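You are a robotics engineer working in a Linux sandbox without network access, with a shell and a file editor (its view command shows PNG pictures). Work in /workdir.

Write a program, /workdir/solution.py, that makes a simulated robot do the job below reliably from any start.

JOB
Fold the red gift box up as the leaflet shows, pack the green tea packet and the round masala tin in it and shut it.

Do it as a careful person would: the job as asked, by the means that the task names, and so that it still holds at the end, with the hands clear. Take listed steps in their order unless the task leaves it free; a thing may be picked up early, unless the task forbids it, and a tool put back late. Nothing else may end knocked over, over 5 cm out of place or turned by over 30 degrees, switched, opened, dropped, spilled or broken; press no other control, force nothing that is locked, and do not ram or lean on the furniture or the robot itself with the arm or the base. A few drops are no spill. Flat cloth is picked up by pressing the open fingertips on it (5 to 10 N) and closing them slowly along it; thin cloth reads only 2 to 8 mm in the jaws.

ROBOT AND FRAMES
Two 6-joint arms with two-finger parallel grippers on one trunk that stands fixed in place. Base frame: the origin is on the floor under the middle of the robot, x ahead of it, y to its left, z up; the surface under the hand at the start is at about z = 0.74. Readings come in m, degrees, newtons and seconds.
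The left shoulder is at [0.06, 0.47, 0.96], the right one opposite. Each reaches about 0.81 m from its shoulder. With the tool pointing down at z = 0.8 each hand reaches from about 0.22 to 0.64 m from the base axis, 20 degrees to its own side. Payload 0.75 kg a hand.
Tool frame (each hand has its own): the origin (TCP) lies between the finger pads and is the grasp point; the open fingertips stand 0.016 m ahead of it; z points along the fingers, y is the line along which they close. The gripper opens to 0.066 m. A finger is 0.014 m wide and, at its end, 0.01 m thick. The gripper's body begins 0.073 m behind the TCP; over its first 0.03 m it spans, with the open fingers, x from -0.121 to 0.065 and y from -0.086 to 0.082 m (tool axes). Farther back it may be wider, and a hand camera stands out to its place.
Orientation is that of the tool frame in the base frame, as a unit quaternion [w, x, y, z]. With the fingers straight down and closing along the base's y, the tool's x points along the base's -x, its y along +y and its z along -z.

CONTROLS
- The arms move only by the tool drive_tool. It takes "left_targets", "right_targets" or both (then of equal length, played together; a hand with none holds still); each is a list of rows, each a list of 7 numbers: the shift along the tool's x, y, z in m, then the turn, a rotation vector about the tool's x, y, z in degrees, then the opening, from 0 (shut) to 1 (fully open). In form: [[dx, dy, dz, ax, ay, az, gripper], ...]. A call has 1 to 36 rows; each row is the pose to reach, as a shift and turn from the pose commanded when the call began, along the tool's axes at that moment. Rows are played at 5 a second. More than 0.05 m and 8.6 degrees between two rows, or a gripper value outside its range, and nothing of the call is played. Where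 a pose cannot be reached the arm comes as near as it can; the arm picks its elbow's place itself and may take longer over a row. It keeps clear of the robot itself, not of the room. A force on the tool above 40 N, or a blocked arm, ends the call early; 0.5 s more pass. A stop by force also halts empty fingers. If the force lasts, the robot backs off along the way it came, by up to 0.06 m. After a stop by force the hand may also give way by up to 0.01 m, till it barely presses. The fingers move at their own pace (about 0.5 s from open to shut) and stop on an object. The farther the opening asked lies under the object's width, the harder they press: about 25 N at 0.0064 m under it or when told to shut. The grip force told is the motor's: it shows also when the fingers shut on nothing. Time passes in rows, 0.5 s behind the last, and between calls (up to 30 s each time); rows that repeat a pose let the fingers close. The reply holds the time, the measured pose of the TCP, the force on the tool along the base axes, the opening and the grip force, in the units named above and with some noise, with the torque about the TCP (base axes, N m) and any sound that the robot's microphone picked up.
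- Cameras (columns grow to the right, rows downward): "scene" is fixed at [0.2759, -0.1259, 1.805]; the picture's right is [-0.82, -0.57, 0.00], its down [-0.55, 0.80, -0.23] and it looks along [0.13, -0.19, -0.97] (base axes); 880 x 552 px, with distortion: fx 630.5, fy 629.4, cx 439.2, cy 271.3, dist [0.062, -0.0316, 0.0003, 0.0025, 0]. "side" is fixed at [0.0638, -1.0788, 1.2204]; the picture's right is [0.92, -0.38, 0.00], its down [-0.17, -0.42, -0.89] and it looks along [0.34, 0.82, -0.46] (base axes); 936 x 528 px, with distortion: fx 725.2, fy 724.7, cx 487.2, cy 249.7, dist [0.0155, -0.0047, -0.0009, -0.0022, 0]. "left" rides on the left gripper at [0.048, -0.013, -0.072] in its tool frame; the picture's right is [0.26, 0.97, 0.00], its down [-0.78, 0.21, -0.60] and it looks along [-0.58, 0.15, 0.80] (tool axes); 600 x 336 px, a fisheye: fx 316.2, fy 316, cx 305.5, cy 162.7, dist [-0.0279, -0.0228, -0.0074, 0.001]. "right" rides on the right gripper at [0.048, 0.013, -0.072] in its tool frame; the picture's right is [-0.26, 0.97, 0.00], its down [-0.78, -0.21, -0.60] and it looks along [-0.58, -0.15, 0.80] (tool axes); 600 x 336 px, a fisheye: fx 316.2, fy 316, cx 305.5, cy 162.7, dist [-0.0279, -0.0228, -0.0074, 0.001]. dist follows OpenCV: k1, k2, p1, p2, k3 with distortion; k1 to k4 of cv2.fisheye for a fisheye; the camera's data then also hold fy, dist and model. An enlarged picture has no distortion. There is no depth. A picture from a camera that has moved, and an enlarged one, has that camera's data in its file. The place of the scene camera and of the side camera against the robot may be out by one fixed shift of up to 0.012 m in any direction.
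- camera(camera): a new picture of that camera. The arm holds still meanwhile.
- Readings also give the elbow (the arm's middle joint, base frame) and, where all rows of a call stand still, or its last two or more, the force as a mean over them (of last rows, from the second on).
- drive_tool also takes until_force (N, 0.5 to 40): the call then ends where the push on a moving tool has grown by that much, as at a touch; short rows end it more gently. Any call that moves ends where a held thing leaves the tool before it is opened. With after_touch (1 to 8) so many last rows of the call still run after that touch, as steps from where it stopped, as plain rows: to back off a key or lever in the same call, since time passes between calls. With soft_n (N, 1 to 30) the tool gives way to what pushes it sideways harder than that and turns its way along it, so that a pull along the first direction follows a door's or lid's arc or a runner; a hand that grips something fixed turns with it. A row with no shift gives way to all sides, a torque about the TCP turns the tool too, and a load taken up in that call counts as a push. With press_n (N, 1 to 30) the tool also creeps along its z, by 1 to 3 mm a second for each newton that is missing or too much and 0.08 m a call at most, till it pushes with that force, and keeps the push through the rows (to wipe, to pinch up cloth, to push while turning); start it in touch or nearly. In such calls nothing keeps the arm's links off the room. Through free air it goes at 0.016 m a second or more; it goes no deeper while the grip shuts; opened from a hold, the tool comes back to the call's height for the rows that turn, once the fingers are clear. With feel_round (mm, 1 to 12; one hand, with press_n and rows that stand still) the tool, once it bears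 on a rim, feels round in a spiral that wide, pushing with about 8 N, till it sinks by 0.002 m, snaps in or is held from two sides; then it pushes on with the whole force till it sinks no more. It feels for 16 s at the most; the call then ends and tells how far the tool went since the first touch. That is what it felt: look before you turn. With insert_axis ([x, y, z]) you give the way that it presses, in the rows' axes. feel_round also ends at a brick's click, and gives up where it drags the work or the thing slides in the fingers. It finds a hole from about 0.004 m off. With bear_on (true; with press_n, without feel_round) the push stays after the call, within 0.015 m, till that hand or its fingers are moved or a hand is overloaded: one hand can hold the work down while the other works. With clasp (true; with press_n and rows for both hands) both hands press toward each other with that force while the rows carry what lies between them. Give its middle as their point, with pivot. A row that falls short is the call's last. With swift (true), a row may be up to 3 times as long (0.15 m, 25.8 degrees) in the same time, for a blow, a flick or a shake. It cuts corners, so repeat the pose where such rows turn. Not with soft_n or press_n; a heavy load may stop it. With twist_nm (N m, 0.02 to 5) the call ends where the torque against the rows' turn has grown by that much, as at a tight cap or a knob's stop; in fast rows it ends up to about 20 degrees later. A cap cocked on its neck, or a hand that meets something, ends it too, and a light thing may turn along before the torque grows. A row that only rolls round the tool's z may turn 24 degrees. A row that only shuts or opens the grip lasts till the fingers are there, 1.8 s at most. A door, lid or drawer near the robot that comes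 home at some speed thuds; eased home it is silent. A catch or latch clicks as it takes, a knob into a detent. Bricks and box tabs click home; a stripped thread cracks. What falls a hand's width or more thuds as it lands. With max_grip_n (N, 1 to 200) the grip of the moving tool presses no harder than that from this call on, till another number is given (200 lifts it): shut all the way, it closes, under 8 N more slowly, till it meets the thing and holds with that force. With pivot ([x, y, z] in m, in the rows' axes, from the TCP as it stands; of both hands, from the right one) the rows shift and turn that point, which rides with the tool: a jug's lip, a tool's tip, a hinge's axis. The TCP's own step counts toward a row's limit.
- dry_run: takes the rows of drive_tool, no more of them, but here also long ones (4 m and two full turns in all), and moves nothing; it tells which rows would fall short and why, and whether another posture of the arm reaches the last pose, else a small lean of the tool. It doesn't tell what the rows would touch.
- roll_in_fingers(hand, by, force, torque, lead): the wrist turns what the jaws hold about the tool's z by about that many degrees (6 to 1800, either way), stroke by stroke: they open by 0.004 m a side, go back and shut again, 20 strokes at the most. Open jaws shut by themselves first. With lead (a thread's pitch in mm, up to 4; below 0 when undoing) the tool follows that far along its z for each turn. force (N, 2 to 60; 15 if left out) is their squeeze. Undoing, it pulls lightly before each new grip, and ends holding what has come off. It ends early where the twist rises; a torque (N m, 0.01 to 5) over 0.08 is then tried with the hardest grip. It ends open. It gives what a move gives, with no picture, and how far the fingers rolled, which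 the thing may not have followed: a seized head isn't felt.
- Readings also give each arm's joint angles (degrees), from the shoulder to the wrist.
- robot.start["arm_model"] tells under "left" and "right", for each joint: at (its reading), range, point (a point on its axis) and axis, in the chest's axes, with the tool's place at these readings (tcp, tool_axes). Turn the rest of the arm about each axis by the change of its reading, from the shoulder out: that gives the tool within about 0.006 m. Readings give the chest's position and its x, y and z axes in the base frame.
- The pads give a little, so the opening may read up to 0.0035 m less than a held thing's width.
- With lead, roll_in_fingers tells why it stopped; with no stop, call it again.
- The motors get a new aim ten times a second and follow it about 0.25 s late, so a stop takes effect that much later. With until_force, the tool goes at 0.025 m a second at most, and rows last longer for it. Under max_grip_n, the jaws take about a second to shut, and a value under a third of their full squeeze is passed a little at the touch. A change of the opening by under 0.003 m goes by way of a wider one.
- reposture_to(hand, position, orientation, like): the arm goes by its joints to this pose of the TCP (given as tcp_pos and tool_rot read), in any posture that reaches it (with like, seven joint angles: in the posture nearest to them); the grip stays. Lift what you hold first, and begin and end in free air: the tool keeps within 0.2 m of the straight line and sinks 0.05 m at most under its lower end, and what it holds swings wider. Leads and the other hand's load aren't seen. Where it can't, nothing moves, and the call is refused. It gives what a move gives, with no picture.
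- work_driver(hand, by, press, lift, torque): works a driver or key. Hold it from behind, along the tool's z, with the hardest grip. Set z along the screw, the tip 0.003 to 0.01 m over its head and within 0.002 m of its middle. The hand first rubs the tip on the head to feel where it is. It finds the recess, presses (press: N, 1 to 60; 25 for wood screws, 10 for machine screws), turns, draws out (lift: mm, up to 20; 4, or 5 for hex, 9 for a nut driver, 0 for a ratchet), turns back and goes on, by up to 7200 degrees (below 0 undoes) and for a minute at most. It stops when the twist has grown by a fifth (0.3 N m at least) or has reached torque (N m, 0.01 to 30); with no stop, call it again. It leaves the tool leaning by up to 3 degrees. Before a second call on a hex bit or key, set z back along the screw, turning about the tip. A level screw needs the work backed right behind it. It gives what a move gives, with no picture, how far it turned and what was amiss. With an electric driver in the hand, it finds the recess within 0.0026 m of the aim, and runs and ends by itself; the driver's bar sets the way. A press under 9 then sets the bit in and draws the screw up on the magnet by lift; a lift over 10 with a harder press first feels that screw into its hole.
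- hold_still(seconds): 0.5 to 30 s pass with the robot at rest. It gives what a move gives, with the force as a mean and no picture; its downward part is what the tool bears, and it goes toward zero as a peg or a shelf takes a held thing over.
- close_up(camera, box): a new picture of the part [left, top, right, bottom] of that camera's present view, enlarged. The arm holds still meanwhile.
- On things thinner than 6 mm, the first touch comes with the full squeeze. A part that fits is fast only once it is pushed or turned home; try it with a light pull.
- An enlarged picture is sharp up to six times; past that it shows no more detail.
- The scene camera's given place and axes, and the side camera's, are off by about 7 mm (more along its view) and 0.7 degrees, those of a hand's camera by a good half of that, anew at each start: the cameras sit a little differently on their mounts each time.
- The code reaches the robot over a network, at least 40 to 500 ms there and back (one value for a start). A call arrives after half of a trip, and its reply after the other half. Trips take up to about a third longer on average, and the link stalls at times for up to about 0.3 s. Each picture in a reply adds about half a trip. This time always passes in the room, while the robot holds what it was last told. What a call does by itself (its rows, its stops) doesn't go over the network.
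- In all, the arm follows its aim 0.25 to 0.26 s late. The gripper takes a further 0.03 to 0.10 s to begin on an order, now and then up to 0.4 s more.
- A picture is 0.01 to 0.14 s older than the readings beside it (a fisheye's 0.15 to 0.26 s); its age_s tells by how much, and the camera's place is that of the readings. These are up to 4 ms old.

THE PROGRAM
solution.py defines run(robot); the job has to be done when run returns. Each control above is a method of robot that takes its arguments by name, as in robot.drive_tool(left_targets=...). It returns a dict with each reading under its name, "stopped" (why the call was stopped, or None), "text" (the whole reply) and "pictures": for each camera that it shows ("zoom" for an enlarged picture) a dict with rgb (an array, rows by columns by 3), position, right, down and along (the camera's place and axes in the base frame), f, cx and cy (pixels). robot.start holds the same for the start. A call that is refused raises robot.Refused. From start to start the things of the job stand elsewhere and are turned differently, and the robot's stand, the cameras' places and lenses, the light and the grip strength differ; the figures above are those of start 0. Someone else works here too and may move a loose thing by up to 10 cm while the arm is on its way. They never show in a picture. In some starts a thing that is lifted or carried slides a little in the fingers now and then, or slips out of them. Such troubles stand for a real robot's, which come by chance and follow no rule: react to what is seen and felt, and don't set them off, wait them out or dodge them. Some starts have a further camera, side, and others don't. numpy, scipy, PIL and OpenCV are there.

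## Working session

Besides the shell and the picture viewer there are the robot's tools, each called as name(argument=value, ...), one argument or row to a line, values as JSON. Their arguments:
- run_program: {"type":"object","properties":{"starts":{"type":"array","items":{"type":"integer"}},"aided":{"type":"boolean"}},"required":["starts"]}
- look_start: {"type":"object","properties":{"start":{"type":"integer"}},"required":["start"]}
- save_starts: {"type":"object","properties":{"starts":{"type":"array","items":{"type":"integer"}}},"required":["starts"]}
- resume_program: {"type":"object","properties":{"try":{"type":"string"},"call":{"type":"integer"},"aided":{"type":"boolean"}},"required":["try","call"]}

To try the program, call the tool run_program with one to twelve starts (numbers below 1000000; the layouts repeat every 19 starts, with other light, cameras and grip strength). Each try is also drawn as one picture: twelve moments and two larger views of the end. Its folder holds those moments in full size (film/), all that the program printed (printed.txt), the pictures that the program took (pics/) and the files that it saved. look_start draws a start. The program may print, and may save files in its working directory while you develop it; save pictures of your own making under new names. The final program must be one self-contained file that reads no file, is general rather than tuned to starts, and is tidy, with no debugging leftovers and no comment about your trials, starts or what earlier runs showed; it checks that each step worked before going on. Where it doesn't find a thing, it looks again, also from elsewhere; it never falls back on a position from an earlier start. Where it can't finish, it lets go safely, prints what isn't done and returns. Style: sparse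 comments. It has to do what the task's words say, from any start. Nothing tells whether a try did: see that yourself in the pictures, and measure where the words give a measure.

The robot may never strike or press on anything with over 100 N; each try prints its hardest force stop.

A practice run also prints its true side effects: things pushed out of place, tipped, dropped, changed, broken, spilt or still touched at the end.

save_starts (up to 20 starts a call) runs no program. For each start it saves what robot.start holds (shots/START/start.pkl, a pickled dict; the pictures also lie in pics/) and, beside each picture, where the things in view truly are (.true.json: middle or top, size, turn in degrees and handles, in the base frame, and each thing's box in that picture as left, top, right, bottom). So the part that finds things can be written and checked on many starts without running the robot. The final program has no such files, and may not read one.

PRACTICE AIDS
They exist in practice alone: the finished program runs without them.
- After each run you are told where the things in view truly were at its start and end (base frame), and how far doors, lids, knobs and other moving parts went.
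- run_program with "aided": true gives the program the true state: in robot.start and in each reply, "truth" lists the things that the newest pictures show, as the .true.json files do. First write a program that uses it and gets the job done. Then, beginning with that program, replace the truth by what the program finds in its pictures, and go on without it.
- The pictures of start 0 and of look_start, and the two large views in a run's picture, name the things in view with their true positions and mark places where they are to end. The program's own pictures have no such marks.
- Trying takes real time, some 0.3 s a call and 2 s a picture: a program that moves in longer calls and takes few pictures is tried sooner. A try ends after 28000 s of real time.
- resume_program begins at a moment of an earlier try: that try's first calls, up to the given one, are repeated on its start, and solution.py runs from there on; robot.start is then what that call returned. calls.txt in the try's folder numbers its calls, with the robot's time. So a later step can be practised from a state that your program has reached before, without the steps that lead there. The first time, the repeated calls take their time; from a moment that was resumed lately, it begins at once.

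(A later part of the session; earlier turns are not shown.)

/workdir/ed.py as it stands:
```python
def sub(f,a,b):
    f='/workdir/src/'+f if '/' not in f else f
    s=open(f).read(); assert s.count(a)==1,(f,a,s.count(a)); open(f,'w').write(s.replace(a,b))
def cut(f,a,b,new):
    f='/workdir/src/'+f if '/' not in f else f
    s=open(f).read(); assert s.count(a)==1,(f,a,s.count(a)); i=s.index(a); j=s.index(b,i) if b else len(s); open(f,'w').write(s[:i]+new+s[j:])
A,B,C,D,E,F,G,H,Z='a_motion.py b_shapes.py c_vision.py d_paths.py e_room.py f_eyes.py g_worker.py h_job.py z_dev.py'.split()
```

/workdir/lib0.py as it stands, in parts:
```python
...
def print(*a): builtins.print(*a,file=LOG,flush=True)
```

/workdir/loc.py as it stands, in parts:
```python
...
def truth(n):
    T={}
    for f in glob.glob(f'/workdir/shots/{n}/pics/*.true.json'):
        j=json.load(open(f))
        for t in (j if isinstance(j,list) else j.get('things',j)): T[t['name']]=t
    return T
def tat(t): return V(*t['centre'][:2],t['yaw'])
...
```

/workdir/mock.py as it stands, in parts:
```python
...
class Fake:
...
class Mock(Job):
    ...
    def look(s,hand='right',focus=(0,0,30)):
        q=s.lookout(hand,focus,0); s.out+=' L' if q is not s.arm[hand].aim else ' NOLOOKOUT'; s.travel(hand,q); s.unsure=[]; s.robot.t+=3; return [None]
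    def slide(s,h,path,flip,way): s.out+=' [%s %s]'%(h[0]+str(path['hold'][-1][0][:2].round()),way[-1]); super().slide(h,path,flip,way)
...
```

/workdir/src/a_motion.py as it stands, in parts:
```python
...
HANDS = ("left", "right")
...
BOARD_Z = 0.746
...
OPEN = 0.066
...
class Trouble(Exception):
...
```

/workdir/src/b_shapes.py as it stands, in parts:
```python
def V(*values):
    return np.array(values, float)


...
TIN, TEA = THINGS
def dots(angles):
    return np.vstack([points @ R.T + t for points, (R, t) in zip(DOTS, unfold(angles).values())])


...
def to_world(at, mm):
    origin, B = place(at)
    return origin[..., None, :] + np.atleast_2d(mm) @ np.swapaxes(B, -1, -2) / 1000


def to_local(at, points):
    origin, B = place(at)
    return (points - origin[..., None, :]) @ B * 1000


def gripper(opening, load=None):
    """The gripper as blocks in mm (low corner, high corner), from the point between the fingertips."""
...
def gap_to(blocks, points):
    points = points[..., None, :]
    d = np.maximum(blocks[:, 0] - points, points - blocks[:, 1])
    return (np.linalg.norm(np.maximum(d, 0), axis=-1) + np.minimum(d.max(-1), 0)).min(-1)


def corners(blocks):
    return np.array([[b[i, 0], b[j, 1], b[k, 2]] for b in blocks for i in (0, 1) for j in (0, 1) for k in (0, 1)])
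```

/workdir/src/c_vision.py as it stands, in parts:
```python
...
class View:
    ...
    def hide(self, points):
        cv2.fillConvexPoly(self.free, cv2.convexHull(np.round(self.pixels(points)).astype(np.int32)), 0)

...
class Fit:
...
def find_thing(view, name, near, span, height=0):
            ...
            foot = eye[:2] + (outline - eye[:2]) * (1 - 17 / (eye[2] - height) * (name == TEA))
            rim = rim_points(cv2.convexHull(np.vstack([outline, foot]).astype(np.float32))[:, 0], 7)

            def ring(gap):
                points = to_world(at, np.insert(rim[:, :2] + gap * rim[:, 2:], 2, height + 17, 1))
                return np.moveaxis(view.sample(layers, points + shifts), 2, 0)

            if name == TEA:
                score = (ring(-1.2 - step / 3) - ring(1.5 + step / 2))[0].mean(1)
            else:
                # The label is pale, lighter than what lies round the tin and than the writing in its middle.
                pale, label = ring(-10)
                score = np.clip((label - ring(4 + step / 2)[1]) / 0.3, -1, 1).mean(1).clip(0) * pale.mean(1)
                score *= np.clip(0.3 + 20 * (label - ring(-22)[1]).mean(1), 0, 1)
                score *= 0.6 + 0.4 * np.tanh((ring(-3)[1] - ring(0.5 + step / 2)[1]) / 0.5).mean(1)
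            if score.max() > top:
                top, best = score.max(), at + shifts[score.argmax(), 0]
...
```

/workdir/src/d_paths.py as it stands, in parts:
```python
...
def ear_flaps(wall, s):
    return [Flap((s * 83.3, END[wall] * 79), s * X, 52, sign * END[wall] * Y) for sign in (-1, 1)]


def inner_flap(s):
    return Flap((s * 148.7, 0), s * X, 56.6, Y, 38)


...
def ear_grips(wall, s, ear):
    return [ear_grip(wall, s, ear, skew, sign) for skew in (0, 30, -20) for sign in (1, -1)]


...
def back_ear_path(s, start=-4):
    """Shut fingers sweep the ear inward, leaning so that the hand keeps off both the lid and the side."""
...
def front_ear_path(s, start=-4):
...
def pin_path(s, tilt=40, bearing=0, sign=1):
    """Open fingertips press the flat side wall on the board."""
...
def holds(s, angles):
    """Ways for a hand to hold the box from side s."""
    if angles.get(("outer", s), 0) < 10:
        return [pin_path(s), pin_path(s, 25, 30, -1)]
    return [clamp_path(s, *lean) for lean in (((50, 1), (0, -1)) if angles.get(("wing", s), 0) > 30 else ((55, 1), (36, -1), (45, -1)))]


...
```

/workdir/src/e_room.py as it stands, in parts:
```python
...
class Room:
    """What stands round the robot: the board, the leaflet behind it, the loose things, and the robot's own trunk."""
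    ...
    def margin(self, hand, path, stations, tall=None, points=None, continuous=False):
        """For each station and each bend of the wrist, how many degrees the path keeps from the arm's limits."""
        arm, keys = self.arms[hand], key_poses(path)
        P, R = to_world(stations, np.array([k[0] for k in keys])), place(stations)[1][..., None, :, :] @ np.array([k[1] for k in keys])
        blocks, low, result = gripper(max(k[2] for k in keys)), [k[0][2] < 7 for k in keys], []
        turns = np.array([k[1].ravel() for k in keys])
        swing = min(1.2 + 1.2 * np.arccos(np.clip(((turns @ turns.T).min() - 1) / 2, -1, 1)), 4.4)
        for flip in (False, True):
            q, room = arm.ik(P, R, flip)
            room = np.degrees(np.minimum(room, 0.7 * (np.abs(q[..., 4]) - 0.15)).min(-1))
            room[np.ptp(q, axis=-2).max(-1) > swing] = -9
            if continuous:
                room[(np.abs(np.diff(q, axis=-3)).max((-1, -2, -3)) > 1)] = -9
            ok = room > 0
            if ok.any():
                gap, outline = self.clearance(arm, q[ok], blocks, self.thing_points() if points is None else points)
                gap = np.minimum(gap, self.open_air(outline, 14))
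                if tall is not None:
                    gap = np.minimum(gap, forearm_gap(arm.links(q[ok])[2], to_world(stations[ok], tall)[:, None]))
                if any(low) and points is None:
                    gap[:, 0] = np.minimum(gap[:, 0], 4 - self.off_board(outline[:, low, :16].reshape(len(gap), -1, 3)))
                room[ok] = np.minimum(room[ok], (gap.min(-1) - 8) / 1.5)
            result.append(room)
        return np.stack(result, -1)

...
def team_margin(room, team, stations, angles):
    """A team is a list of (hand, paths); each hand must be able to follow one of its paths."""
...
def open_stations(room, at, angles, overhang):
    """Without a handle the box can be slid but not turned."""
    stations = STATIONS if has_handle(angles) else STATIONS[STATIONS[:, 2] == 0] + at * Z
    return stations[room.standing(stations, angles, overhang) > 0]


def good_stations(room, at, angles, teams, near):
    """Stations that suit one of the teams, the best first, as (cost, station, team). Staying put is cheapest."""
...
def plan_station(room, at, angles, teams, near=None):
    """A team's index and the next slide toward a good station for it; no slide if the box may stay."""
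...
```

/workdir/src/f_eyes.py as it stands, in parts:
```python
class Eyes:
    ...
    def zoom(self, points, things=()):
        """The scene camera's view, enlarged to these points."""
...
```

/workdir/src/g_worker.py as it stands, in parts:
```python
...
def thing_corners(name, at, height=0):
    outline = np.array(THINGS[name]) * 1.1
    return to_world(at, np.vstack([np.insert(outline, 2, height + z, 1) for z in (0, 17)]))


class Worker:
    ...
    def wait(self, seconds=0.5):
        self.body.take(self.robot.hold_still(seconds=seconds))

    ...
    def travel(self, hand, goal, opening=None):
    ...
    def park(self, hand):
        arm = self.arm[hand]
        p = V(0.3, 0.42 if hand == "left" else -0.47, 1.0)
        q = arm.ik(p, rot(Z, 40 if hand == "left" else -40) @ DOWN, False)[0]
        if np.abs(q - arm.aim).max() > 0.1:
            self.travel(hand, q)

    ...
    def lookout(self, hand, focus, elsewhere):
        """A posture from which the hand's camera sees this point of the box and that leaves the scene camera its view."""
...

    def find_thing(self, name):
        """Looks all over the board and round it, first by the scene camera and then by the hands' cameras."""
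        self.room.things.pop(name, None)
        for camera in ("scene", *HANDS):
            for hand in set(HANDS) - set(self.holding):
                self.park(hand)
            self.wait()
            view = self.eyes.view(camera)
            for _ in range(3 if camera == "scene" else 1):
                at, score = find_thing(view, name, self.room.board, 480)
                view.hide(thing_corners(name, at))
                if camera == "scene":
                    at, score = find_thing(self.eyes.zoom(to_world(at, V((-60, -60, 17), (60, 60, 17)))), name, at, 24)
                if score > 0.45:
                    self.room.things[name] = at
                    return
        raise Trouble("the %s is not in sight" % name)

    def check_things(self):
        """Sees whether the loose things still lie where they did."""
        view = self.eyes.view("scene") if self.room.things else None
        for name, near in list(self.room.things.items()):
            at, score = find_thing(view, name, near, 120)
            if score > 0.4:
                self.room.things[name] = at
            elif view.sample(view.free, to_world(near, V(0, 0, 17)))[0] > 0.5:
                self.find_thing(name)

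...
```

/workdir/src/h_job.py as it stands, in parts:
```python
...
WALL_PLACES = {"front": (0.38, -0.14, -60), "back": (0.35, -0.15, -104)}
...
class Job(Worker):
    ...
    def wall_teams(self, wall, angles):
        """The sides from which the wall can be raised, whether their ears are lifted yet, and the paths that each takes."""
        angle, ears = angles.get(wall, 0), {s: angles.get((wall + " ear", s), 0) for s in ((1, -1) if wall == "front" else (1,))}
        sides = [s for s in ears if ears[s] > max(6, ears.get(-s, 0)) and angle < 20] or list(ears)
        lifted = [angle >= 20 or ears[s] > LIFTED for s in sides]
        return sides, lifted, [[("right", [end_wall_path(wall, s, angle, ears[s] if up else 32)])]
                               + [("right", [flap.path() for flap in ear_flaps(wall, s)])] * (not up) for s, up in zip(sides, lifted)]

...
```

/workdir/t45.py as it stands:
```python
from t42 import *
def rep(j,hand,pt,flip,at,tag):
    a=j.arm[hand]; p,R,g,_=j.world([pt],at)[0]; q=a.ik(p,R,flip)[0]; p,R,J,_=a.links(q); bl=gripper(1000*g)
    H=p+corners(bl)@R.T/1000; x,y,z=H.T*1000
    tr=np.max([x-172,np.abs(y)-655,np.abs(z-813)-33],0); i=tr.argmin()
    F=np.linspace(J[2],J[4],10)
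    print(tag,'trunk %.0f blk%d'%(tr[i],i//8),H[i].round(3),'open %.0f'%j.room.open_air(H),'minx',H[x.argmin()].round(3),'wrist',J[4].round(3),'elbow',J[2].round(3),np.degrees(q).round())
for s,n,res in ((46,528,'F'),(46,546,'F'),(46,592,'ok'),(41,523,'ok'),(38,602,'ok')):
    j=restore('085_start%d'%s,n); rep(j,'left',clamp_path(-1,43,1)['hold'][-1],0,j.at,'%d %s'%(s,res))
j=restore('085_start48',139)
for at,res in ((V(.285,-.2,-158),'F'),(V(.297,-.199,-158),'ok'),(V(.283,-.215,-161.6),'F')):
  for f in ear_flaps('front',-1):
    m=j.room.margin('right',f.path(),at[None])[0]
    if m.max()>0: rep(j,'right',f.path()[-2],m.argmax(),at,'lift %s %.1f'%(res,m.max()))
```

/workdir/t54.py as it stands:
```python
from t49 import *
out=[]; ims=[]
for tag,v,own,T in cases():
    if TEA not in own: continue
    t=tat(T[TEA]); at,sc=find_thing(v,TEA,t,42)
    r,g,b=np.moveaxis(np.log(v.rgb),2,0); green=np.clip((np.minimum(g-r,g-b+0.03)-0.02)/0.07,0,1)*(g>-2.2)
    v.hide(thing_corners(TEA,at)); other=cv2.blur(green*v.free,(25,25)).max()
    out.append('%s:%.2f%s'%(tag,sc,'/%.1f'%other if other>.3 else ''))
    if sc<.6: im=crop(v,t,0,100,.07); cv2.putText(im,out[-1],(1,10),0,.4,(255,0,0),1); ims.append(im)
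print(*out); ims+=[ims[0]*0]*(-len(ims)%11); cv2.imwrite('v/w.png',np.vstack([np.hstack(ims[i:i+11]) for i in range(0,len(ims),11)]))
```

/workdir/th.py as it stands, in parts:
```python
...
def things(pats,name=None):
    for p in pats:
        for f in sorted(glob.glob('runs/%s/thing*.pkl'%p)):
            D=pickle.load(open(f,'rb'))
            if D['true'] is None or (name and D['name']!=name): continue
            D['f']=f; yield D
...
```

View /workdir/v/w.png

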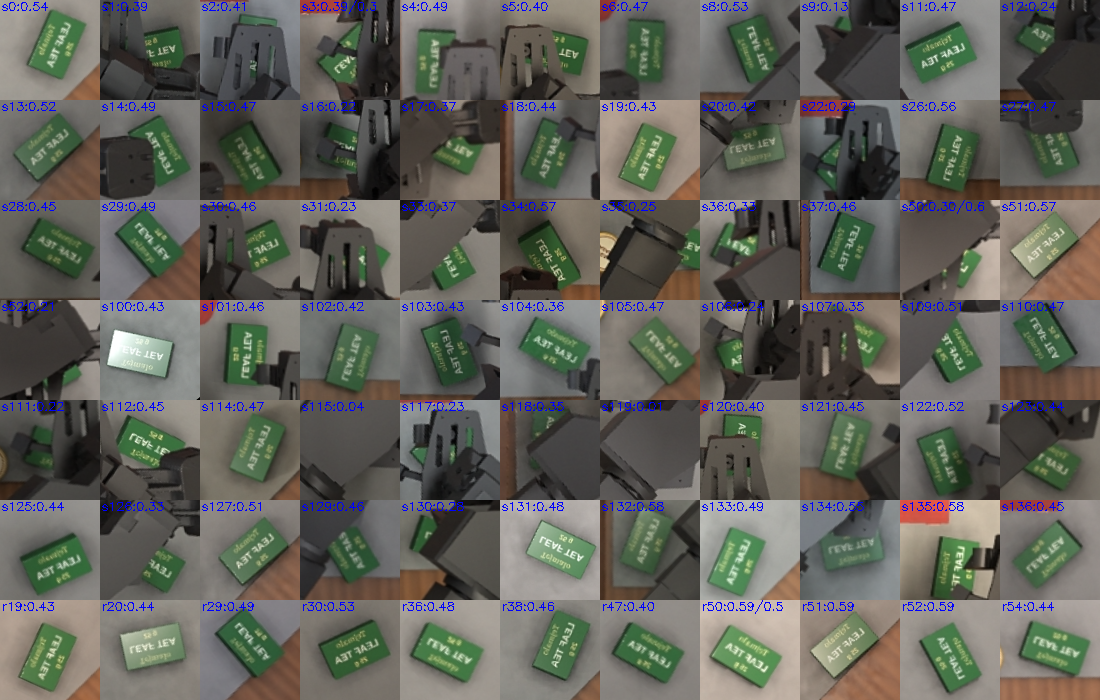

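```bash
cd /workdir; export OMP_NUM_THREADS=1; python3 - <<'E'
from ed import *
sub(C,'ring(1.5 + step / 2))[0]','ring(1 + step / 2 + 1.5 * eye[2] / view.picture["f"]))[0]')
cut(G,"    def find_thing(self, name):","    def check_things",'''    def sightings(self, name):
        """Likely places of a thing all over the board and round it, by the scene camera and then by the hands' cameras."""
        hands, spots = set(HANDS) - set(self.holding), []
        for hand in hands:
            self.park(hand)
        self.wait()
        view = self.eyes.view("scene")
        for _ in range(3):
            spots.append(find_thing(view, name, self.room.board, 480)[0])
            view.hide(thing_corners(name, spots[-1]))
            yield find_thing(self.eyes.zoom(to_world(spots[-1], V((-60, -60, 17), (60, 60, 17)))), name, spots[-1], 24)
        for spot in spots[:1] + list(to_world(self.room.board, V((-270, 0, 0), (270, 0, 0), (0, 0, 0)))):
            hand = min(hands, key=lambda hand: np.linalg.norm((spot - self.arm[hand].shoulder)[:2]))
            self.travel(hand, self.lookout(hand, to_local(self.at, V(*spot[:2], BOARD_Z))[0], 0), OPEN)
            self.wait()
            found = find_thing(self.eyes.view(hand), name, spot, 240)
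            self.park(hand)
            yield found

    def find_thing(self, name):
        self.room.things.pop(name, None)
        for at, score in self.sightings(name):
            if score > 0.4:
                self.room.things[name] = at
                return
        raise Trouble("the %s is not in sight" % name)

''')
E
python3 t54.py | tr ' ' '\n' | grep '^r' | tr '\n' ' '; python3 t49.py tea dumps | cut -d' ' -f1-4,17-; sed -n 1,58p src/z_dev.py | cut -c1-220
```

```text
r19:0.90 r20:0.87 r21:0.99 r22:0.96 r23:0.98/0.4 r25:1.00 r26:0.99 r29:0.89 r30:0.97 r32:0.99 r34:0.97 r36:0.97 r38:0.93 r40:1.00 r41:1.00 r43:0.98 r46:0.98 r47:0.90 r48:0.99 r50:1.00/0.5 r51:0.96 r52:0.94 r54:0.90 r56:0.93 (18, False, np.True_) 9 1.69  5.72 15.04] NEW [0.43 0.48 0.57 0.68 0.71] e [ 0.48  0.72  1.48  6.7  17.22]
(24, True, np.False_) 3 436.03 455.62] NEW [0.02 0.02 0.02 0.1  0.12] e [ 78.53 134.38 357.76 436.05 455.62]
(24, True, np.True_) 23 e [0.25 0.55 1.38 3.74 7.5 ] NEW [0.53 0.98 1.   1.   1.  ] e [0.25 0.55 1.38 3.74 7.5 ]
(42, False, np.True_) 12 3.63 3.93] NEW [0.57 0.63 0.71 0.8  0.86] e [0.51 0.76 2.38 3.63 3.93]
(54, False, np.True_) 9 1.35  6.23 17.08] NEW [0.4  0.44 0.48 0.55 0.77] e [ 0.62  0.66  2.33 13.47 17.15]
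(54, True, np.True_) 9 7.06] NEW [0.48 0.49 0.7  0.81 0.95] e [0.14 0.56 1.62 5.25 7.06]


import time, pickle, traceback, os
np.set_printoptions(precision=3,suppress=True,linewidth=200)
LOG=open('log.txt','a')
def note(*a): print(*a,file=LOG,flush=True)
TN={'front':'front wall','back':'back wall','lid':'lid','tuck':'tuck flap'}
for _s,_w in ((1,'right'),(-1,'left')):
    for _k,_v in (('front ear','front ear'),('back ear','back ear'),('wing','lid wing'),('outer','outer wall'),('rim','wall top'),('inner','inner wall')): TN[_k,_s]=_w+' '+_v
def short(n): return n[0] if isinstance(n,str) else ''.join(w[0] for w in n[0].split())+'+-'[n[1]<0]
class Spy:
    def __init__(s,robot):
        s._r=robot; s.start=robot.start; s.Refused=robot.Refused; s.n=0; s.T={}; s.clock=0; s.upd(robot.start); s.trace=open('trace.txt','a')
    def upd(s,r):
        s.clock=r.get('clock',s.clock)
        for t in r.get('truth') or []: s.T[t['name'].replace('red gift box','').strip()]=dict(t,n=s.n)
    def angles(s,since=-1): return {k:s.T[v]['now'] for k,v in TN.items() if v in s.T and s.T[v]['n']>=since}
    def told(s,since=-1): return ' '.join('%s%.0f'%(short(k),a) for k,a in s.angles(since).items() if abs(a)>1.5)
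    def __getattr__(s,k):
        f=getattr(s._r,k)
        def g(**a):
            try: r=f(**a)
            except s.Refused as e: note('  REFUSED',s.n,k,str(e)[:150]); raise
            s.n+=1; s.upd(r)
            if r.get('stopped'): note('  STOP',s.n,r['stopped'][:110])
            for m in re.findall(r'heard:.*|.*out of reach.*',r['text']): note('  TEXT',s.n,m[:170])
            if k in('drive_tool','hold_still'):
                h='left' if 'left_targets' in a else 'right'; b=s.T.get('',{})
                print(s.n,'%.0f'%s.clock,h[0] if k=='drive_tool' else '.',len(a.get(h+'_targets',[])),'F',*np.round(r[h+'_ft_force']).astype(int),'w%.1f/%.0f'%(r[h+'_grip_width']*1000,r[h+'_grip_force']),'z%.1f'%(r[h+'_t
            return r
        return g
    def at(s,n=''): t=s.T[n]; return V(*t['centre'][:2],t['yaw'])
def dump(name,obj): pickle.dump(obj,open(name+'.pkl','wb'))
def pack_view(v): return dict(pic={**v.picture,'rgb':cv2.imencode('.png',v.picture['rgb'])[1]},eye=v.eye,R=v.R,slack=v.slack,free=cv2.imencode('.png',v.free.astype(np.uint8))[1],grey=v.grey)
AID=True; STOP_AFTER=99; MAXFAIL=4; MAXT=2000
class Halt(BaseException): pass
_holds=Fit.holds; _find=find_thing; DEV=None
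def dev_holds(fit,least=60):
    ok=_holds(fit,least); d=DEV
    if d.mode:
        f,n=(c.sum() for c in fit.score()); d.count='%d/%d%s'%(f,n,'' if ok else ' NOHOLD')
        if not ok and not AID: note('  ',d.mode,d.robot.n,d.count)
        return ok or AID
    return ok
Fit.holds=dev_holds
def find_thing(view,name,near,span,height=0):
    at,score=_find(view,name,near,span,height); d=DEV; e=''
    if name in d.robot.T and d.frame:
        t=d.true(name); e=np.round((at-t)*(1000,1000,1),1); e[2]=(e[2]+90)%180-90 if name==TEA else 0
    note('   thing',d.robot.n,name[6:9],span,height,'score %.2f'%score,'err',e)
    if span<100: dump('thing%04d'%d.robot.n+('z' if view.slack[0]>1 else ''),dict(view=pack_view(view),name=name,near=near,span=span,height=height,true=d.true(name) if len(e) else None))
    return at,score
class Dev(Job):
    mode=None; frame=None; index=0; fails=0
    def true(s,n=''):
        a,b=s.frame; t=s.robot.at(n); return V(*(b[:2]+(rot(Z,b[2]-a[2])@V(*(t-a)[:2],0))[:2]),t[2]+b[2]-a[2])
    def calibrate(s,hand):
        super().calibrate(hand)
```

```bash
cd /workdir; export OMP_NUM_THREADS=1; (python3 mock.py -v 10 9 > mockA.txt 2>&1 &); python3 mock.py -v 13 0 > mockB.txt 2>&1; sleep 20; cat mockA.txt mockB.txt | cut -c1-230 | grep -v "fold_ear\|get_ready"
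```

```text
LAYOUT 10
   clear_place sim 44 cpu 3  pick('left', 330, 15, 0) down[0.456 0.114 0. ]
   make_handle sim 19 cpu 137 
 TROUBLE no ear is in reach ['make_handle'] L
 TROUBLE no ear is in reach ['make_handle'] L
 TROUBLE no ear is in reach ['make_handle'] L
 TROUBLE no ear is in reach ['make_handle'] L
 TROUBLE no ear is in reach ['make_handle']
Stopped: no ear is in reach. Not done: lifting an ear, the front wall, the back wall, creasing a side, a back ear, a front ear, the left side wall, the right side wall, packing the tin, making room for the tea, packing the tea, th
  total sim 193 calls 63 cpu 153
LAYOUT 9
   clear_place sim 0 cpu 0 
   make_handle sim 30 cpu 5  L
   raise_wall front sim 98 cpu 6  [r[100. 89.] [ 0.36 -0.14 -52.5 ]] L L L
LAYOUT 13
   clear_place sim 87 cpu 14  pick('right', 300, 15, 0) down[ 0.113 -0.786 60. ] pick('right', 180, 15, 0) down[ 0.262 -0.637 30. ]
   make_handle sim 32 cpu 9  L
   raise_wall front sim 103 cpu 12  [r[100. -89.] [ 0.42 -0.28 157.5 ]] L [r[100. -89.] [ 0.39 -0.18 -60. ]] L L
   raise_wall back sim 100 cpu 9  [r[-28. -59.] [ 0.36 -0.2 -105. ]] L L L
   crease_side 1 sim 57 cpu 13  [r[-28. -59.] [ 0.39 -0.18 -105. ]] L L
Stopped: there is no place on the board where the hands reach the box. Not done: a front ear, creasing a side, a back ear, the left side wall, the right side wall, packing the tin, making room for the tea, packing the tea, the lef
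  total sim 590 calls 190 cpu 156
LAYOUT 0
   clear_place sim 77 cpu 13  pick('right', 330, 15, 0) down[ 0.138 -0.761 60. ] pick('right', 0, 15, 0) down[ 0.244 -0.654 210. ]
   make_handle sim 32 cpu 4  L
   raise_wall front sim 78 cpu 5  [r[100. -89.] [ 0.405 -0.16 -60. ]] L L
   raise_wall back sim 101 cpu 8  [r[-28. -59.] [ 0.36 -0.2 -105. ]] L L L
   crease_side 1 sim 60 cpu 11  [r[-28. -59.] [ 0.405 -0.16 -112.5 ]] L L
   crease_side -1 sim 71 cpu 10  [r[ 28. -59.] [ 0.405 -0.2 -277.5 ]] L L
   roll_side -1 sim 115 cpu 5  L L L
   roll_side 1 sim 169 cpu 20  L [r[ 28. -59.] [ 0.405 -0.16 -405. ]] L L L L
   pack round masala tin sim 77 cpu 12  [r[ 28. -59.] [ 0.405 -0.16 -390. ]] L pick('right', 0, 20, 0) downNone L
Traceback (most recent call last):
  File "/workdir/mock.py", line 60, in <module>
    print('LAYOUT',n,flush=True); j.work(); print('  total sim %.0f calls %d cpu %.0f'%(r.t,r.n,time.process_time()-c0),flush=True)
                                  ~~~~~~^^
  File "/workdir/src/h_job.py", line 519, in work
    self.achieve(step, *args)
    ~~~~~~~~~~~~^^^^^^^^^^^^^
  File "/workdir/mock.py", line 51, in achieve
    try: super().achieve(logged,*args,moves=5+2*(step.__name__ in('clear_place',)))
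         ~~~~~~~~~~~~~~~^^^^^^^^^^^^^^^^^^^^^^^^^^^^^^^^^^^^^^^^^^^^^^^^^^^^^^^^^^^
  File "/workdir/src/h_job.py", line 480, in achieve
    if step(*args):
       ~~~~^^^^^^^
  File "/workdir/mock.py", line 49, in logged
    try: return step(*a)
                ~~~~^^^^
  File "/workdir/src/h_job.py", line 380, in pack
    self.find_packed(name, self.look(hand, (0, 0, 0)), middle)
    ~~~~~~~~~~~~~~~~^^^^^^^^^^^^^^^^^^^^^^^^^^^^^^^^^^^^^^^^^^
  File "/workdir/src/h_job.py", line 341, in find_packed
    view.free[:] = 1
    ^^^^^^^^^
AttributeError: 'NoneType' object has no attribute 'free'
```

```bash
cd /workdir; export OMP_NUM_THREADS=1; sed -i 's/s.robot.t+=3; return \[None\]/s.robot.t+=3; return [type("v",(),{"free":np.ones(1)})]/' mock.py; grep -A14 "LAYOUT 13" mockB.txt | cut -c1-200 | tail -9; tail -15 mockA.txt | cut -c1-200; python3 - <<'E'
from loc import *
for l in (10,13,0):
  for n in range(l,140,19):
    try: T=truth(n); print(n,tat(T['red gift box']).round(3),tat(T['grey work board']).round(3))
    except Exception as e: pass
E
cat t47.py t48.py | head -60
```

```text
   raise_wall back sim 100 cpu 9  [r[-28. -59.] [ 0.36 -0.2 -105. ]] L L L
   crease_side 1 sim 57 cpu 13  [r[-28. -59.] [ 0.39 -0.18 -105. ]] L L
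   fold_ear back 1 sim 51 cpu 10  L
   fold_ear front 1 sim 28 cpu 76  L
 TROUBLE there is no place on the board where the hands reach the box ['fold_ear', 'to_side', 'bring', 'plan', 'plan_station'] L
 TROUBLE there is no place on the board where the hands reach the box ['fold_ear', 'to_side', 'bring', 'plan', 'plan_station'] L
 TROUBLE there is no place on the board where the hands reach the box ['fold_ear', 'to_side', 'bring', 'plan', 'plan_station'] L
 TROUBLE there is no place on the board where the hands reach the box ['fold_ear', 'to_side', 'bring', 'plan', 'plan_station'] L
 TROUBLE there is no place on the board where the hands reach the box ['fold_ear', 'to_side', 'bring', 'plan', 'plan_station']
   get_ready left sim 53 cpu 4  11 views
   make_handle sim 19 cpu 137 
 TROUBLE no ear is in reach ['make_handle'] L
 TROUBLE no ear is in reach ['make_handle'] L
 TROUBLE no ear is in reach ['make_handle'] L
 TROUBLE no ear is in reach ['make_handle'] L
 TROUBLE no ear is in reach ['make_handle']
Stopped: no ear is in reach. Not done: lifting an ear, the front wall, the back wall, creasing a side, a back ear, a front ear, the left side wall, the right side wall, packing the tin, making room fo
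  total sim 193 calls 63 cpu 153
LAYOUT 9
   get_ready right sim 74 cpu 6  15 views
   clear_place sim 0 cpu 0 
   get_ready left sim 51 cpu 5  11 views
   make_handle sim 30 cpu 5  L
   raise_wall front sim 98 cpu 6  [r[100. 89.] [ 0.36 -0.14 -52.5 ]] L L L
10 [   0.303   -0.187 -158.   ] [   0.371   -0.204 -135.   ]
29 [   0.303   -0.187 -158.   ] [   0.371   -0.204 -135.   ]
105 [   0.303   -0.187 -158.   ] [   0.371   -0.204 -135.   ]
124 [   0.303   -0.187 -158.   ] [   0.371   -0.204 -135.   ]
13 [  0.417  -0.319 160.   ] [   0.285   -0.427 -135.   ]
32 [  0.417  -0.319 160.   ] [   0.284   -0.427 -135.   ]
51 [  0.417  -0.319 160.   ] [   0.284   -0.427 -135.   ]
108 [  0.417  -0.319 160.   ] [   0.285   -0.427 -135.   ]
127 [  0.417  -0.319 160.   ] [   0.285   -0.427 -135.   ]
0 [  0.369  -0.361 130.   ] [   0.31    -0.402 -135.   ]
19 [  0.369  -0.361 130.   ] [   0.31    -0.402 -135.   ]
114 [  0.369  -0.361 130.   ] [   0.31    -0.402 -135.   ]
133 [  0.369  -0.361 130.   ] [   0.31    -0.402 -135.   ]
from t42 import *
for n in (139,184):
  j=restore('085_start48',n); print(j.at,j.room.things,j.room.board)
  for hand,(wall,s) in product(HANDS,[("front", 1), ("back", 1), ("front", -1)]):
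    team = [(hand, [flap.path() for flap in ear_flaps(wall, s)]), (hand, ear_grips(wall, s, 30))]
    g=good_stations(j.room,j.at,{},[team],None)[:2]
    print(hand,wall,s,[(round(c),st.round(3),team_margin(j.room,team,st[None],{}).round(1)) for c,st,_ in g])
    for c,st,_ in g[:1]:
        lifted={(wall+' ear',s):30}
        try: k,sl=plan_station(j.room,st,lifted,j.wall_teams('front',lifted)[2],WALL_PLACES['front']); print('    ->',sl[0],sl[3][-1])
        except NoRoom as e: print('   ',e)
        try: k,sl=plan_station(j.room,j.at,{},[team]); print('    bring',sl[0],sl[3][-1])
        except NoRoom as e: print('   ',e)
from t42 import *
for n in (139,184):
    j=restore('085_start48',n); print(j.angles,j.tries)
    j.bring=lambda *a,**k: None; j.lift_ear=lambda *a: print('LIFT',a)
    try: j.make_handle()
    except Trouble as e: print(e)
```

```bash
cd /workdir; export OMP_NUM_THREADS=1; python3 t45.py | cut -c1-150; cat > t55.py <<'E'
import sys; sys.argv=['x']
from mock import *
def job(n):
    r=Fake(n); j=Mock(r); j.T={**truth(n%19+19*(n<19)),**truth(n)}; j.at=tat(j.T['red gift box']); j.room.board=tat(j.T['grey work board']); return j
SP=[14]; _oa=Room.open_air
def oa(s,p,spare=0): return _oa(s,p,SP[0] if spare else 0)
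Room.open_air=oa
if __name__=='__main__':
  j=job(13); j.room.things={TIN:V(.113,-.786,0),TEA:V(.262,-.637,30)}
  A={'front':86,'back':82,('front ear',1):0,('back ear',1):87,('inner',1):17,('rim',1):2}
  St=open_stations(j.room,j.at,A,-3); St=St[(St[:,2]<-40)&(St[:,2]>-170)&(St[:,1]>-.36)]
  for sp in (14,7,0.01):
    SP[0]=sp
    a=team_margin(j.room,[('right',[front_ear_path(1)])],St,A); b=team_margin(j.room,[('left',holds(-1,A))],St,A); m=np.minimum(a,b); i=np.argsort(-m)[:4]
    print(sp,(a>1.5).sum(),(b>1.5).sum(),[(St[k].round(3).tolist(),a[k].round(1),b[k].round(1)) for k in i])
E
python3 t55.py
```

```text
46 F trunk 11 blk4 [ 0.183 -0.206  0.839] open 11 minx [ 0.134 -0.091  0.937] wrist [ 0.195 -0.095  0.946] elbow [0.129 0.182 1.038] [-77.  64.  44.  
46 F trunk 9 blk4 [ 0.181 -0.207  0.839] open 9 minx [ 0.133 -0.092  0.937] wrist [ 0.193 -0.096  0.946] elbow [0.128 0.182 1.037] [-77.  64.  43.  34
46 ok trunk 5 blk4 [ 0.177 -0.203  0.839] open 5 minx [ 0.127 -0.089  0.937] wrist [ 0.188 -0.093  0.946] elbow [0.125 0.184 1.045] [-77.  63.  47.  3
41 ok trunk 9 blk4 [ 0.181 -0.21   0.839] open 9 minx [ 0.131 -0.095  0.937] wrist [ 0.191 -0.099  0.946] elbow [0.127 0.181 1.034] [-77.  65.  42.  3
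38 ok trunk 15 blk4 [ 0.184 -0.184  0.861] open 15 minx [ 0.161 -0.081  0.937] wrist [ 0.221 -0.092  0.946] elbow [0.142 0.184 1.032] [-74.  65.  41. 
lift ok 1.9 trunk 25 blk6 [ 0.197 -0.024  0.844] open 25 minx [ 0.143 -0.128  0.902] wrist [ 0.201 -0.153  0.916] elbow [ 0.145 -0.278  1.182] [  66. 
lift F 0.1 trunk 22 blk6 [ 0.194 -0.034  0.844] open 22 minx [ 0.134 -0.134  0.902] wrist [ 0.19  -0.163  0.916] elbow [ 0.14  -0.281  1.187] [  67.  
14 593 288 [([0.39, -0.18, -112.5], np.float64(0.8), np.float64(2.4)), ([0.36, -0.2, -105.0], np.float64(-1.1), np.float64(7.0)), ([0.375, -0.18, -105.0], np.float64(-1.1), np.float64(4.6)), ([0.39, -0.16, -105.0], np.float64(-1.2), np.float64(0.2))]
7 636 299 [([0.39, -0.18, -112.5], np.float64(5.5), np.float64(2.4)), ([0.39, -0.16, -120.0], np.float64(0.7), np.float64(-0.4)), ([0.375, -0.18, -112.5], np.float64(-1.0), np.float64(5.7)), ([0.375, -0.2, -112.5], np.float64(-1.0), np.float64(-0.5))]
0.01 751 301 [([0.375, -0.18, -112.5], np.float64(3.6), np.float64(5.7)), ([0.375, -0.16, -120.0], np.float64(3.5), np.float64(3.0)), ([0.36, -0.2, -112.5], np.float64(2.8), np.float64(3.3)), ([0.36, -0.18, -112.5], np.float64(2.8), np.float64(4.9))]
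```

```bash
cd /workdir; export OMP_NUM_THREADS=1; grep -B1 -A2 "STOP\|TROUBLE" runs/085_start48/log.txt | cut -c1-250 | head -24; grep "STOP" runs/085_start46/log.txt | cut -c1-200; cat > t56.py <<'E'
from t55 import *
j=job(13); j.room.things={}
A={'front':86,'back':82,('front ear',1):0,('back ear',1):87,('inner',1):17,('rim',1):2}
St=open_stations(j.room,j.at,A,-3); St=St[(St[:,2]<-40)&(St[:,2]>-170)&(St[:,1]>-.36)]
for sp in (14,7):
  SP[0]=sp
  a=team_margin(j.room,[('right',[front_ear_path(1)])],St,A); ok=a>3; S=St[ok]; a=a[ok]
  print(sp,len(S),'max y',S[np.argsort(-S[:,1]+S[:,0]*.6)[:5]].round(3).tolist())
  for v in product((25,40,52),(-30,0,30),(1,-1)):
    b=team_margin(j.room,[('left',[pin_path(-1,*v)])],S,A); m=np.minimum(a,b); k=m.argmax()
    if m[k]>0: print(v,(m>3).sum(),S[k].round(3),a[k].round(1),b[k].round(1))
E
python3 t56.py
```

```text
  TEXT 175 right hand out of reach, approached as far as the arm can: row 7 (row 7: the arm would meet the robot's body; short by 0.004 m and 3.0 degrees)
  TROUBLE 175 a hand fell short of its aim ['make_handle', 'lift_ear', 'lift_flap', 'move', 'play']
  TEXT 178 right hand out of reach, approached as far as the arm can: row 1 (row 1: the arm would meet the robot's body; short by 0.012 m and 0.0 degrees)
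  TEXT 179 right hand out of reach, approached as far as the arm can: row 1 (row 1: the arm would meet the robot's body; short by 0.023 m and 1.0 degrees)
--
STEP 3 make_handle call 184 t392
  TROUBLE 184 no ear is in reach ['make_handle']
   look 188 t411 422/541 e 0.6 -0.8 0.0  | 
STEP 3 make_handle call 188 t411
  TROUBLE 188 no ear is in reach ['make_handle']
   look 192 t429 419/539 e 0.9 -0.3 0.0  | 
STEP 3 make_handle call 192 t429
  TROUBLE 192 no ear is in reach ['make_handle']
   look 196 t448 422/543 e 0.5 -0.7 0.0  | 
STEP 3 make_handle call 196 t448
  TROUBLE 196 no ear is in reach ['make_handle']
   look 200 t464 420/540 e 0.6 -0.6 0.0  | 
STEP 3 make_handle call 200 t464
  TROUBLE 200 no ear is in reach ['make_handle']
   look 204 t484 420/538 e 0.9 -1.0 0.0  | 
STEP 3 make_handle call 204 t484
  TROUBLE 204 no ear is in reach ['make_handle']
   look 208 t502 421/537 e 0.5 -0.7 0.0  | 
STEP 3 make_handle call 208 t502
14 547 max y [[0.42, -0.1, -135.0], [0.42, -0.12, -157.5], [0.42, -0.12, -142.5], [0.42, -0.12, -150.0], [0.42, -0.12, -112.5]]
(52, 0, 1) 0 [   0.405   -0.14  -112.5  ] 7.7 0.8
(52, 0, -1) 0 [   0.405   -0.14  -112.5  ] 7.7 0.8
(52, 30, 1) 13 [   0.42   -0.12 -120.  ] 14.8 8.8
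(52, 30, -1) 13 [   0.42   -0.12 -120.  ] 14.8 8.8
7 612 max y [[0.405, -0.1, -135.0], [0.42, -0.1, -135.0], [0.405, -0.12, -142.5], [0.405, -0.12, -127.5], [0.405, -0.12, -135.0]]
(25, 30, 1) 0 [   0.39   -0.18 -112.5 ] 5.5 2.4
(25, 30, -1) 0 [   0.39   -0.18 -112.5 ] 5.5 2.4
(40, 30, 1) 2 [   0.39   -0.18 -112.5 ] 5.5 4.1
(40, 30, -1) 2 [   0.39   -0.18 -112.5 ] 5.5 4.1
(52, 0, 1) 0 [   0.405   -0.14  -112.5  ] 7.7 0.8
(52, 0, -1) 0 [   0.405   -0.14  -112.5  ] 7.7 0.8
(52, 30, 1) 17 [   0.42   -0.12 -120.  ] 16.0 8.8
(52, 30, -1) 17 [   0.42   -0.12 -120.  ] 16.0 8.8
```

```bash
cd /workdir; export OMP_NUM_THREADS=1; grep -A14 "^def gripper" src/b_shapes.py; cat > t56.py <<'E'
from t55 import *
j=job(13); j.room.things={}
A={'front':86,'back':82,('front ear',1):0,('back ear',1):87,('inner',1):17,('rim',1):2}
St=open_stations(j.room,j.at,A,-3); St=St[(St[:,2]<-40)&(St[:,2]>-170)&(St[:,1]>-.36)]
a=team_margin(j.room,[('right',[front_ear_path(1),])],St,A); ok=a>3; S=St[ok]; a=a[ok]
c=team_margin(j.room,[('right',[back_ear_path(1)])],S,A); d=team_margin(j.room,[('right',[inner_flap(1).path()])],S,A)
for v in product((40,45,48,52),(20,30,40,50),(1,)):
    path=pin_path(-1,*v); p,R,_,_=path['hold'][-1]; bl=gripper(66)
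    b=team_margin(j.room,[('left',[path])],S,A); m=np.minimum(a,b); k=m.argmax()
    print(v,(m>3).sum(),S[k].round(3),a[k].round(1),b[k].round(1),'all',np.min([a,b,c,d],0).max().round(1),'low',(p+corners(bl[2:])@R.T)[:,2].min().round(),'box',gap_to(bl[2:],(dots(A)-p)@R).min().round(),'tips',[(p+R@V(0,y,0))[:2].round().tolist() for y in (-38,38)])
E
python3 t56.py
```

```text
def gripper(opening, load=None):
    """The gripper as blocks in mm (low corner, high corner), from the point between the fingertips."""
    h = opening / 2
    return V([(-7, h, -32), (7, h + 10, 0)], [(-7, -h - 10, -32), (7, -h, 0)],
             [(-19, h, -89), (15, h + 23, -32)], [(-19, -h - 23, -89), (15, -h, -32)],
             [(-22, -86, -119), (22, 86, -89)], [(22, -25, -110), (65, 25, -80)],
             [(-121, -25, -135), (-22, 25, -89)], [(-45, -40, -240), (40, 40, -119)],
             *[[(-30, -h, -25), (60 if load == TEA else 30, h, 15)]] * bool(load))


def gap_to(blocks, points):
    points = points[..., None, :]
    d = np.maximum(blocks[:, 0] - points, points - blocks[:, 1])
    return (np.linalg.norm(np.maximum(d, 0), axis=-1) + np.minimum(d.max(-1), 0)).min(-1)

(40, 20, 1) 0 [   0.405   -0.16  -120.   ] 6.0 -0.3 all -0.3 low 21.0 box -1.0 tips [[-103.0, -29.0], [-129.0, 42.0]]
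(40, 30, 1) 0 [   0.405   -0.18  -112.5  ] 4.2 -2.9 all -2.9 low 21.0 box 0.0 tips [[-97.0, -23.0], [-135.0, 43.0]]
(40, 40, 1) 0 [   0.42   -0.1  -135.  ] 10.4 -0.1 all -0.8 low 21.0 box -2.0 tips [[-92.0, -16.0], [-140.0, 42.0]]
(40, 50, 1) 0 [   0.405   -0.2   -120.   ] 6.0 1.9 all -0.8 low 21.0 box -3.0 tips [[-87.0, -8.0], [-145.0, 41.0]]
(45, 20, 1) 0 [   0.405   -0.18  -112.5  ] 4.2 -1.7 all -1.7 low 18.0 box -2.0 tips [[-103.0, -29.0], [-129.0, 42.0]]
(45, 30, 1) 0 [   0.435   -0.16  -120.   ] 11.3 -0.8 all -0.8 low 18.0 box -3.0 tips [[-97.0, -23.0], [-135.0, 43.0]]
(45, 40, 1) 0 [   0.405   -0.2   -120.   ] 6.0 1.8 all -0.3 low 18.0 box -5.0 tips [[-92.0, -16.0], [-140.0, 42.0]]
(45, 50, 1) 0 [   0.405   -0.2   -120.   ] 6.0 2.4 all -0.5 low 18.0 box -3.0 tips [[-87.0, -8.0], [-145.0, 41.0]]
(48, 20, 1) 9 [   0.405   -0.14  -112.5  ] 7.7 11.4 all 7.7 low 12.0 box -2.0 tips [[-103.0, -29.0], [-129.0, 42.0]]
(48, 30, 1) 13 [   0.42   -0.12 -120.  ] 14.8 9.1 all 9.1 low 12.0 box -6.0 tips [[-97.0, -23.0], [-135.0, 43.0]]
(48, 40, 1) 19 [   0.42   -0.12 -120.  ] 14.8 12.3 all 9.9 low 12.0 box -5.0 tips [[-92.0, -16.0], [-140.0, 42.0]]
(48, 50, 1) 20 [   0.435   -0.14  -120.   ] 12.9 9.9 all 9.9 low 12.0 box -3.0 tips [[-87.0, -8.0], [-145.0, 41.0]]
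(52, 20, 1) 9 [   0.405   -0.14  -112.5  ] 7.7 11.0 all 7.7 low 6.0 box -2.0 tips [[-103.0, -29.0], [-129.0, 42.0]]
(52, 30, 1) 13 [   0.42   -0.12 -120.  ] 14.8 8.8 all 8.8 low 6.0 box -6.0 tips [[-97.0, -23.0], [-135.0, 43.0]]
(52, 40, 1) 20 [   0.42   -0.12 -120.  ] 14.8 12.1 all 9.8 low 6.0 box -5.0 tips [[-92.0, -16.0], [-140.0, 42.0]]
(52, 50, 1) 23 [   0.42   -0.12 -127.5 ] 12.9 9.6 all 9.3 low 6.0 box -8.0 tips [[-87.0, -8.0], [-145.0, 41.0]]
```

```bash
cd /workdir; export OMP_NUM_THREADS=1; grep -A3 "^def corners" src/b_shapes.py; python3 - <<'E'
from ed import *
sub(E,"outline[:, low, :16]","outline[:, low, 1:16:2]")
E
sed -i 's/for v in product((40,45,48,52),(20,30,40,50),(1,)):/for v in [(40,0,1),(25,30,-1),(40,20,1),(40,30,1),(45,20,1),(45,30,1),(40,-20,1)]:/' t56.py; python3 t56.py; cat > t57.py <<'E'
from t55 import *
j=job(10); j.room.things={TIN:V(.456,.114,0),TEA:tat(j.T[TEA])}; print(j.room.things)
for sp in (14,7):
  SP[0]=sp
  for hand,(wall,s) in product(HANDS,[("front", 1), ("back", 1), ("front", -1),("back",-1)]):
    team = [(hand, [flap.path() for flap in ear_flaps(wall, s)]), (hand, ear_grips(wall, s, 30))]
    g=good_stations(j.room,j.at,{},[team],None)[:2]
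    print(sp,hand,wall,s,[(round(c),st.round(3),team_margin(j.room,team,st[None],{}).round(1)) for c,st,_ in g])
    for c,st,_ in g[:1]:
        lifted={(wall+' ear',s):30}
        try: k,sl=plan_station(j.room,st,lifted,j.wall_teams('front',lifted)[2],WALL_PLACES['front']); print('    ->',sl[0],sl[3][-1])
        except NoRoom as e: print('   ',e)
        try: k,sl=plan_station(j.room,j.at,{},[team]); print('    bring',sl and (sl[0],sl[3][-1]))
        except NoRoom as e: print('   ',e)
E
python3 t57.py
```

```text
def corners(blocks):
    return np.array([[b[i, 0], b[j, 1], b[k, 2]] for b in blocks for i in (0, 1) for j in (0, 1) for k in (0, 1)])
(40, 0, 1) 0 [   0.405   -0.14  -112.5  ] 7.7 -0.2 all -0.2 low 21.0 box 2.0 tips [[-116.0, -38.0], [-116.0, 38.0]]
(25, 30, -1) 0 [   0.405   -0.18  -112.5  ] 4.2 -2.2 all -2.2 low 26.0 box 0.0 tips [[-135.0, 43.0], [-97.0, -23.0]]
(40, 20, 1) 1 [   0.405   -0.18  -112.5  ] 4.2 4.7 all 4.2 low 21.0 box -1.0 tips [[-103.0, -29.0], [-129.0, 42.0]]
(40, 30, 1) 1 [   0.405   -0.18  -112.5  ] 4.2 5.4 all 4.2 low 21.0 box 0.0 tips [[-97.0, -23.0], [-135.0, 43.0]]
(45, 20, 1) 1 [   0.405   -0.18  -112.5  ] 4.2 5.6 all 4.2 low 18.0 box -2.0 tips [[-103.0, -29.0], [-129.0, 42.0]]
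(45, 30, 1) 1 [   0.405   -0.18  -112.5  ] 4.2 5.6 all 4.2 low 18.0 box -3.0 tips [[-97.0, -23.0], [-135.0, 43.0]]
(40, -20, 1) 0 [   0.405   -0.14  -112.5  ] 7.7 -17.6 all -17.6 low 21.0 box 0.0 tips [[-129.0, -42.0], [-103.0, 29.0]]
{'round masala tin': array([0.456, 0.114, 0.   ]), 'green tea packet': array([ 0.579,  0.129, 48.   ])}
14 left front 1 []
14 left back 1 []
14 left front -1 [(112, array([   0.315,   -0.1  , -158.   ]), array([6.9])), (162, array([   0.3 ,   -0.12, -158.  ]), array([3.1]))]
    the box can't be slid to a place where the hands reach it
    bring ('right', array([   0.315,   -0.1  , -158.   ]))
14 left back -1 []
14 right front 1 []
14 right back 1 [(110, array([   0.405,   -0.08 , -158.   ]), array([7.7])), (143, array([   0.39,   -0.1 , -158.  ]), array([5.1]))]
    the box can't be slid to a place where the hands reach it
    bring ('right', array([   0.405,   -0.08 , -158.   ]))
14 right front -1 []
14 right back -1 []
7 left front 1 []
7 left back 1 []
7 left front -1 [(112, array([   0.315,   -0.1  , -158.   ]), array([6.9])), (161, array([   0.285,   -0.12 , -158.   ]), array([3.3]))]
    the box can't be slid to a place where the hands reach it
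    bring ('right', array([   0.315,   -0.1  , -158.   ]))
7 left back -1 []
7 right front 1 []
7 right back 1 [(88, array([   0.39,   -0.1 , -158.  ]), array([9.7])), (110, array([   0.405,   -0.08 , -158.   ]), array([7.7]))]
    the box can't be slid to a place where the hands reach it
    bring ('right', array([   0.39,   -0.1 , -158.  ]))
7 right front -1 []
7 right back -1 []
```

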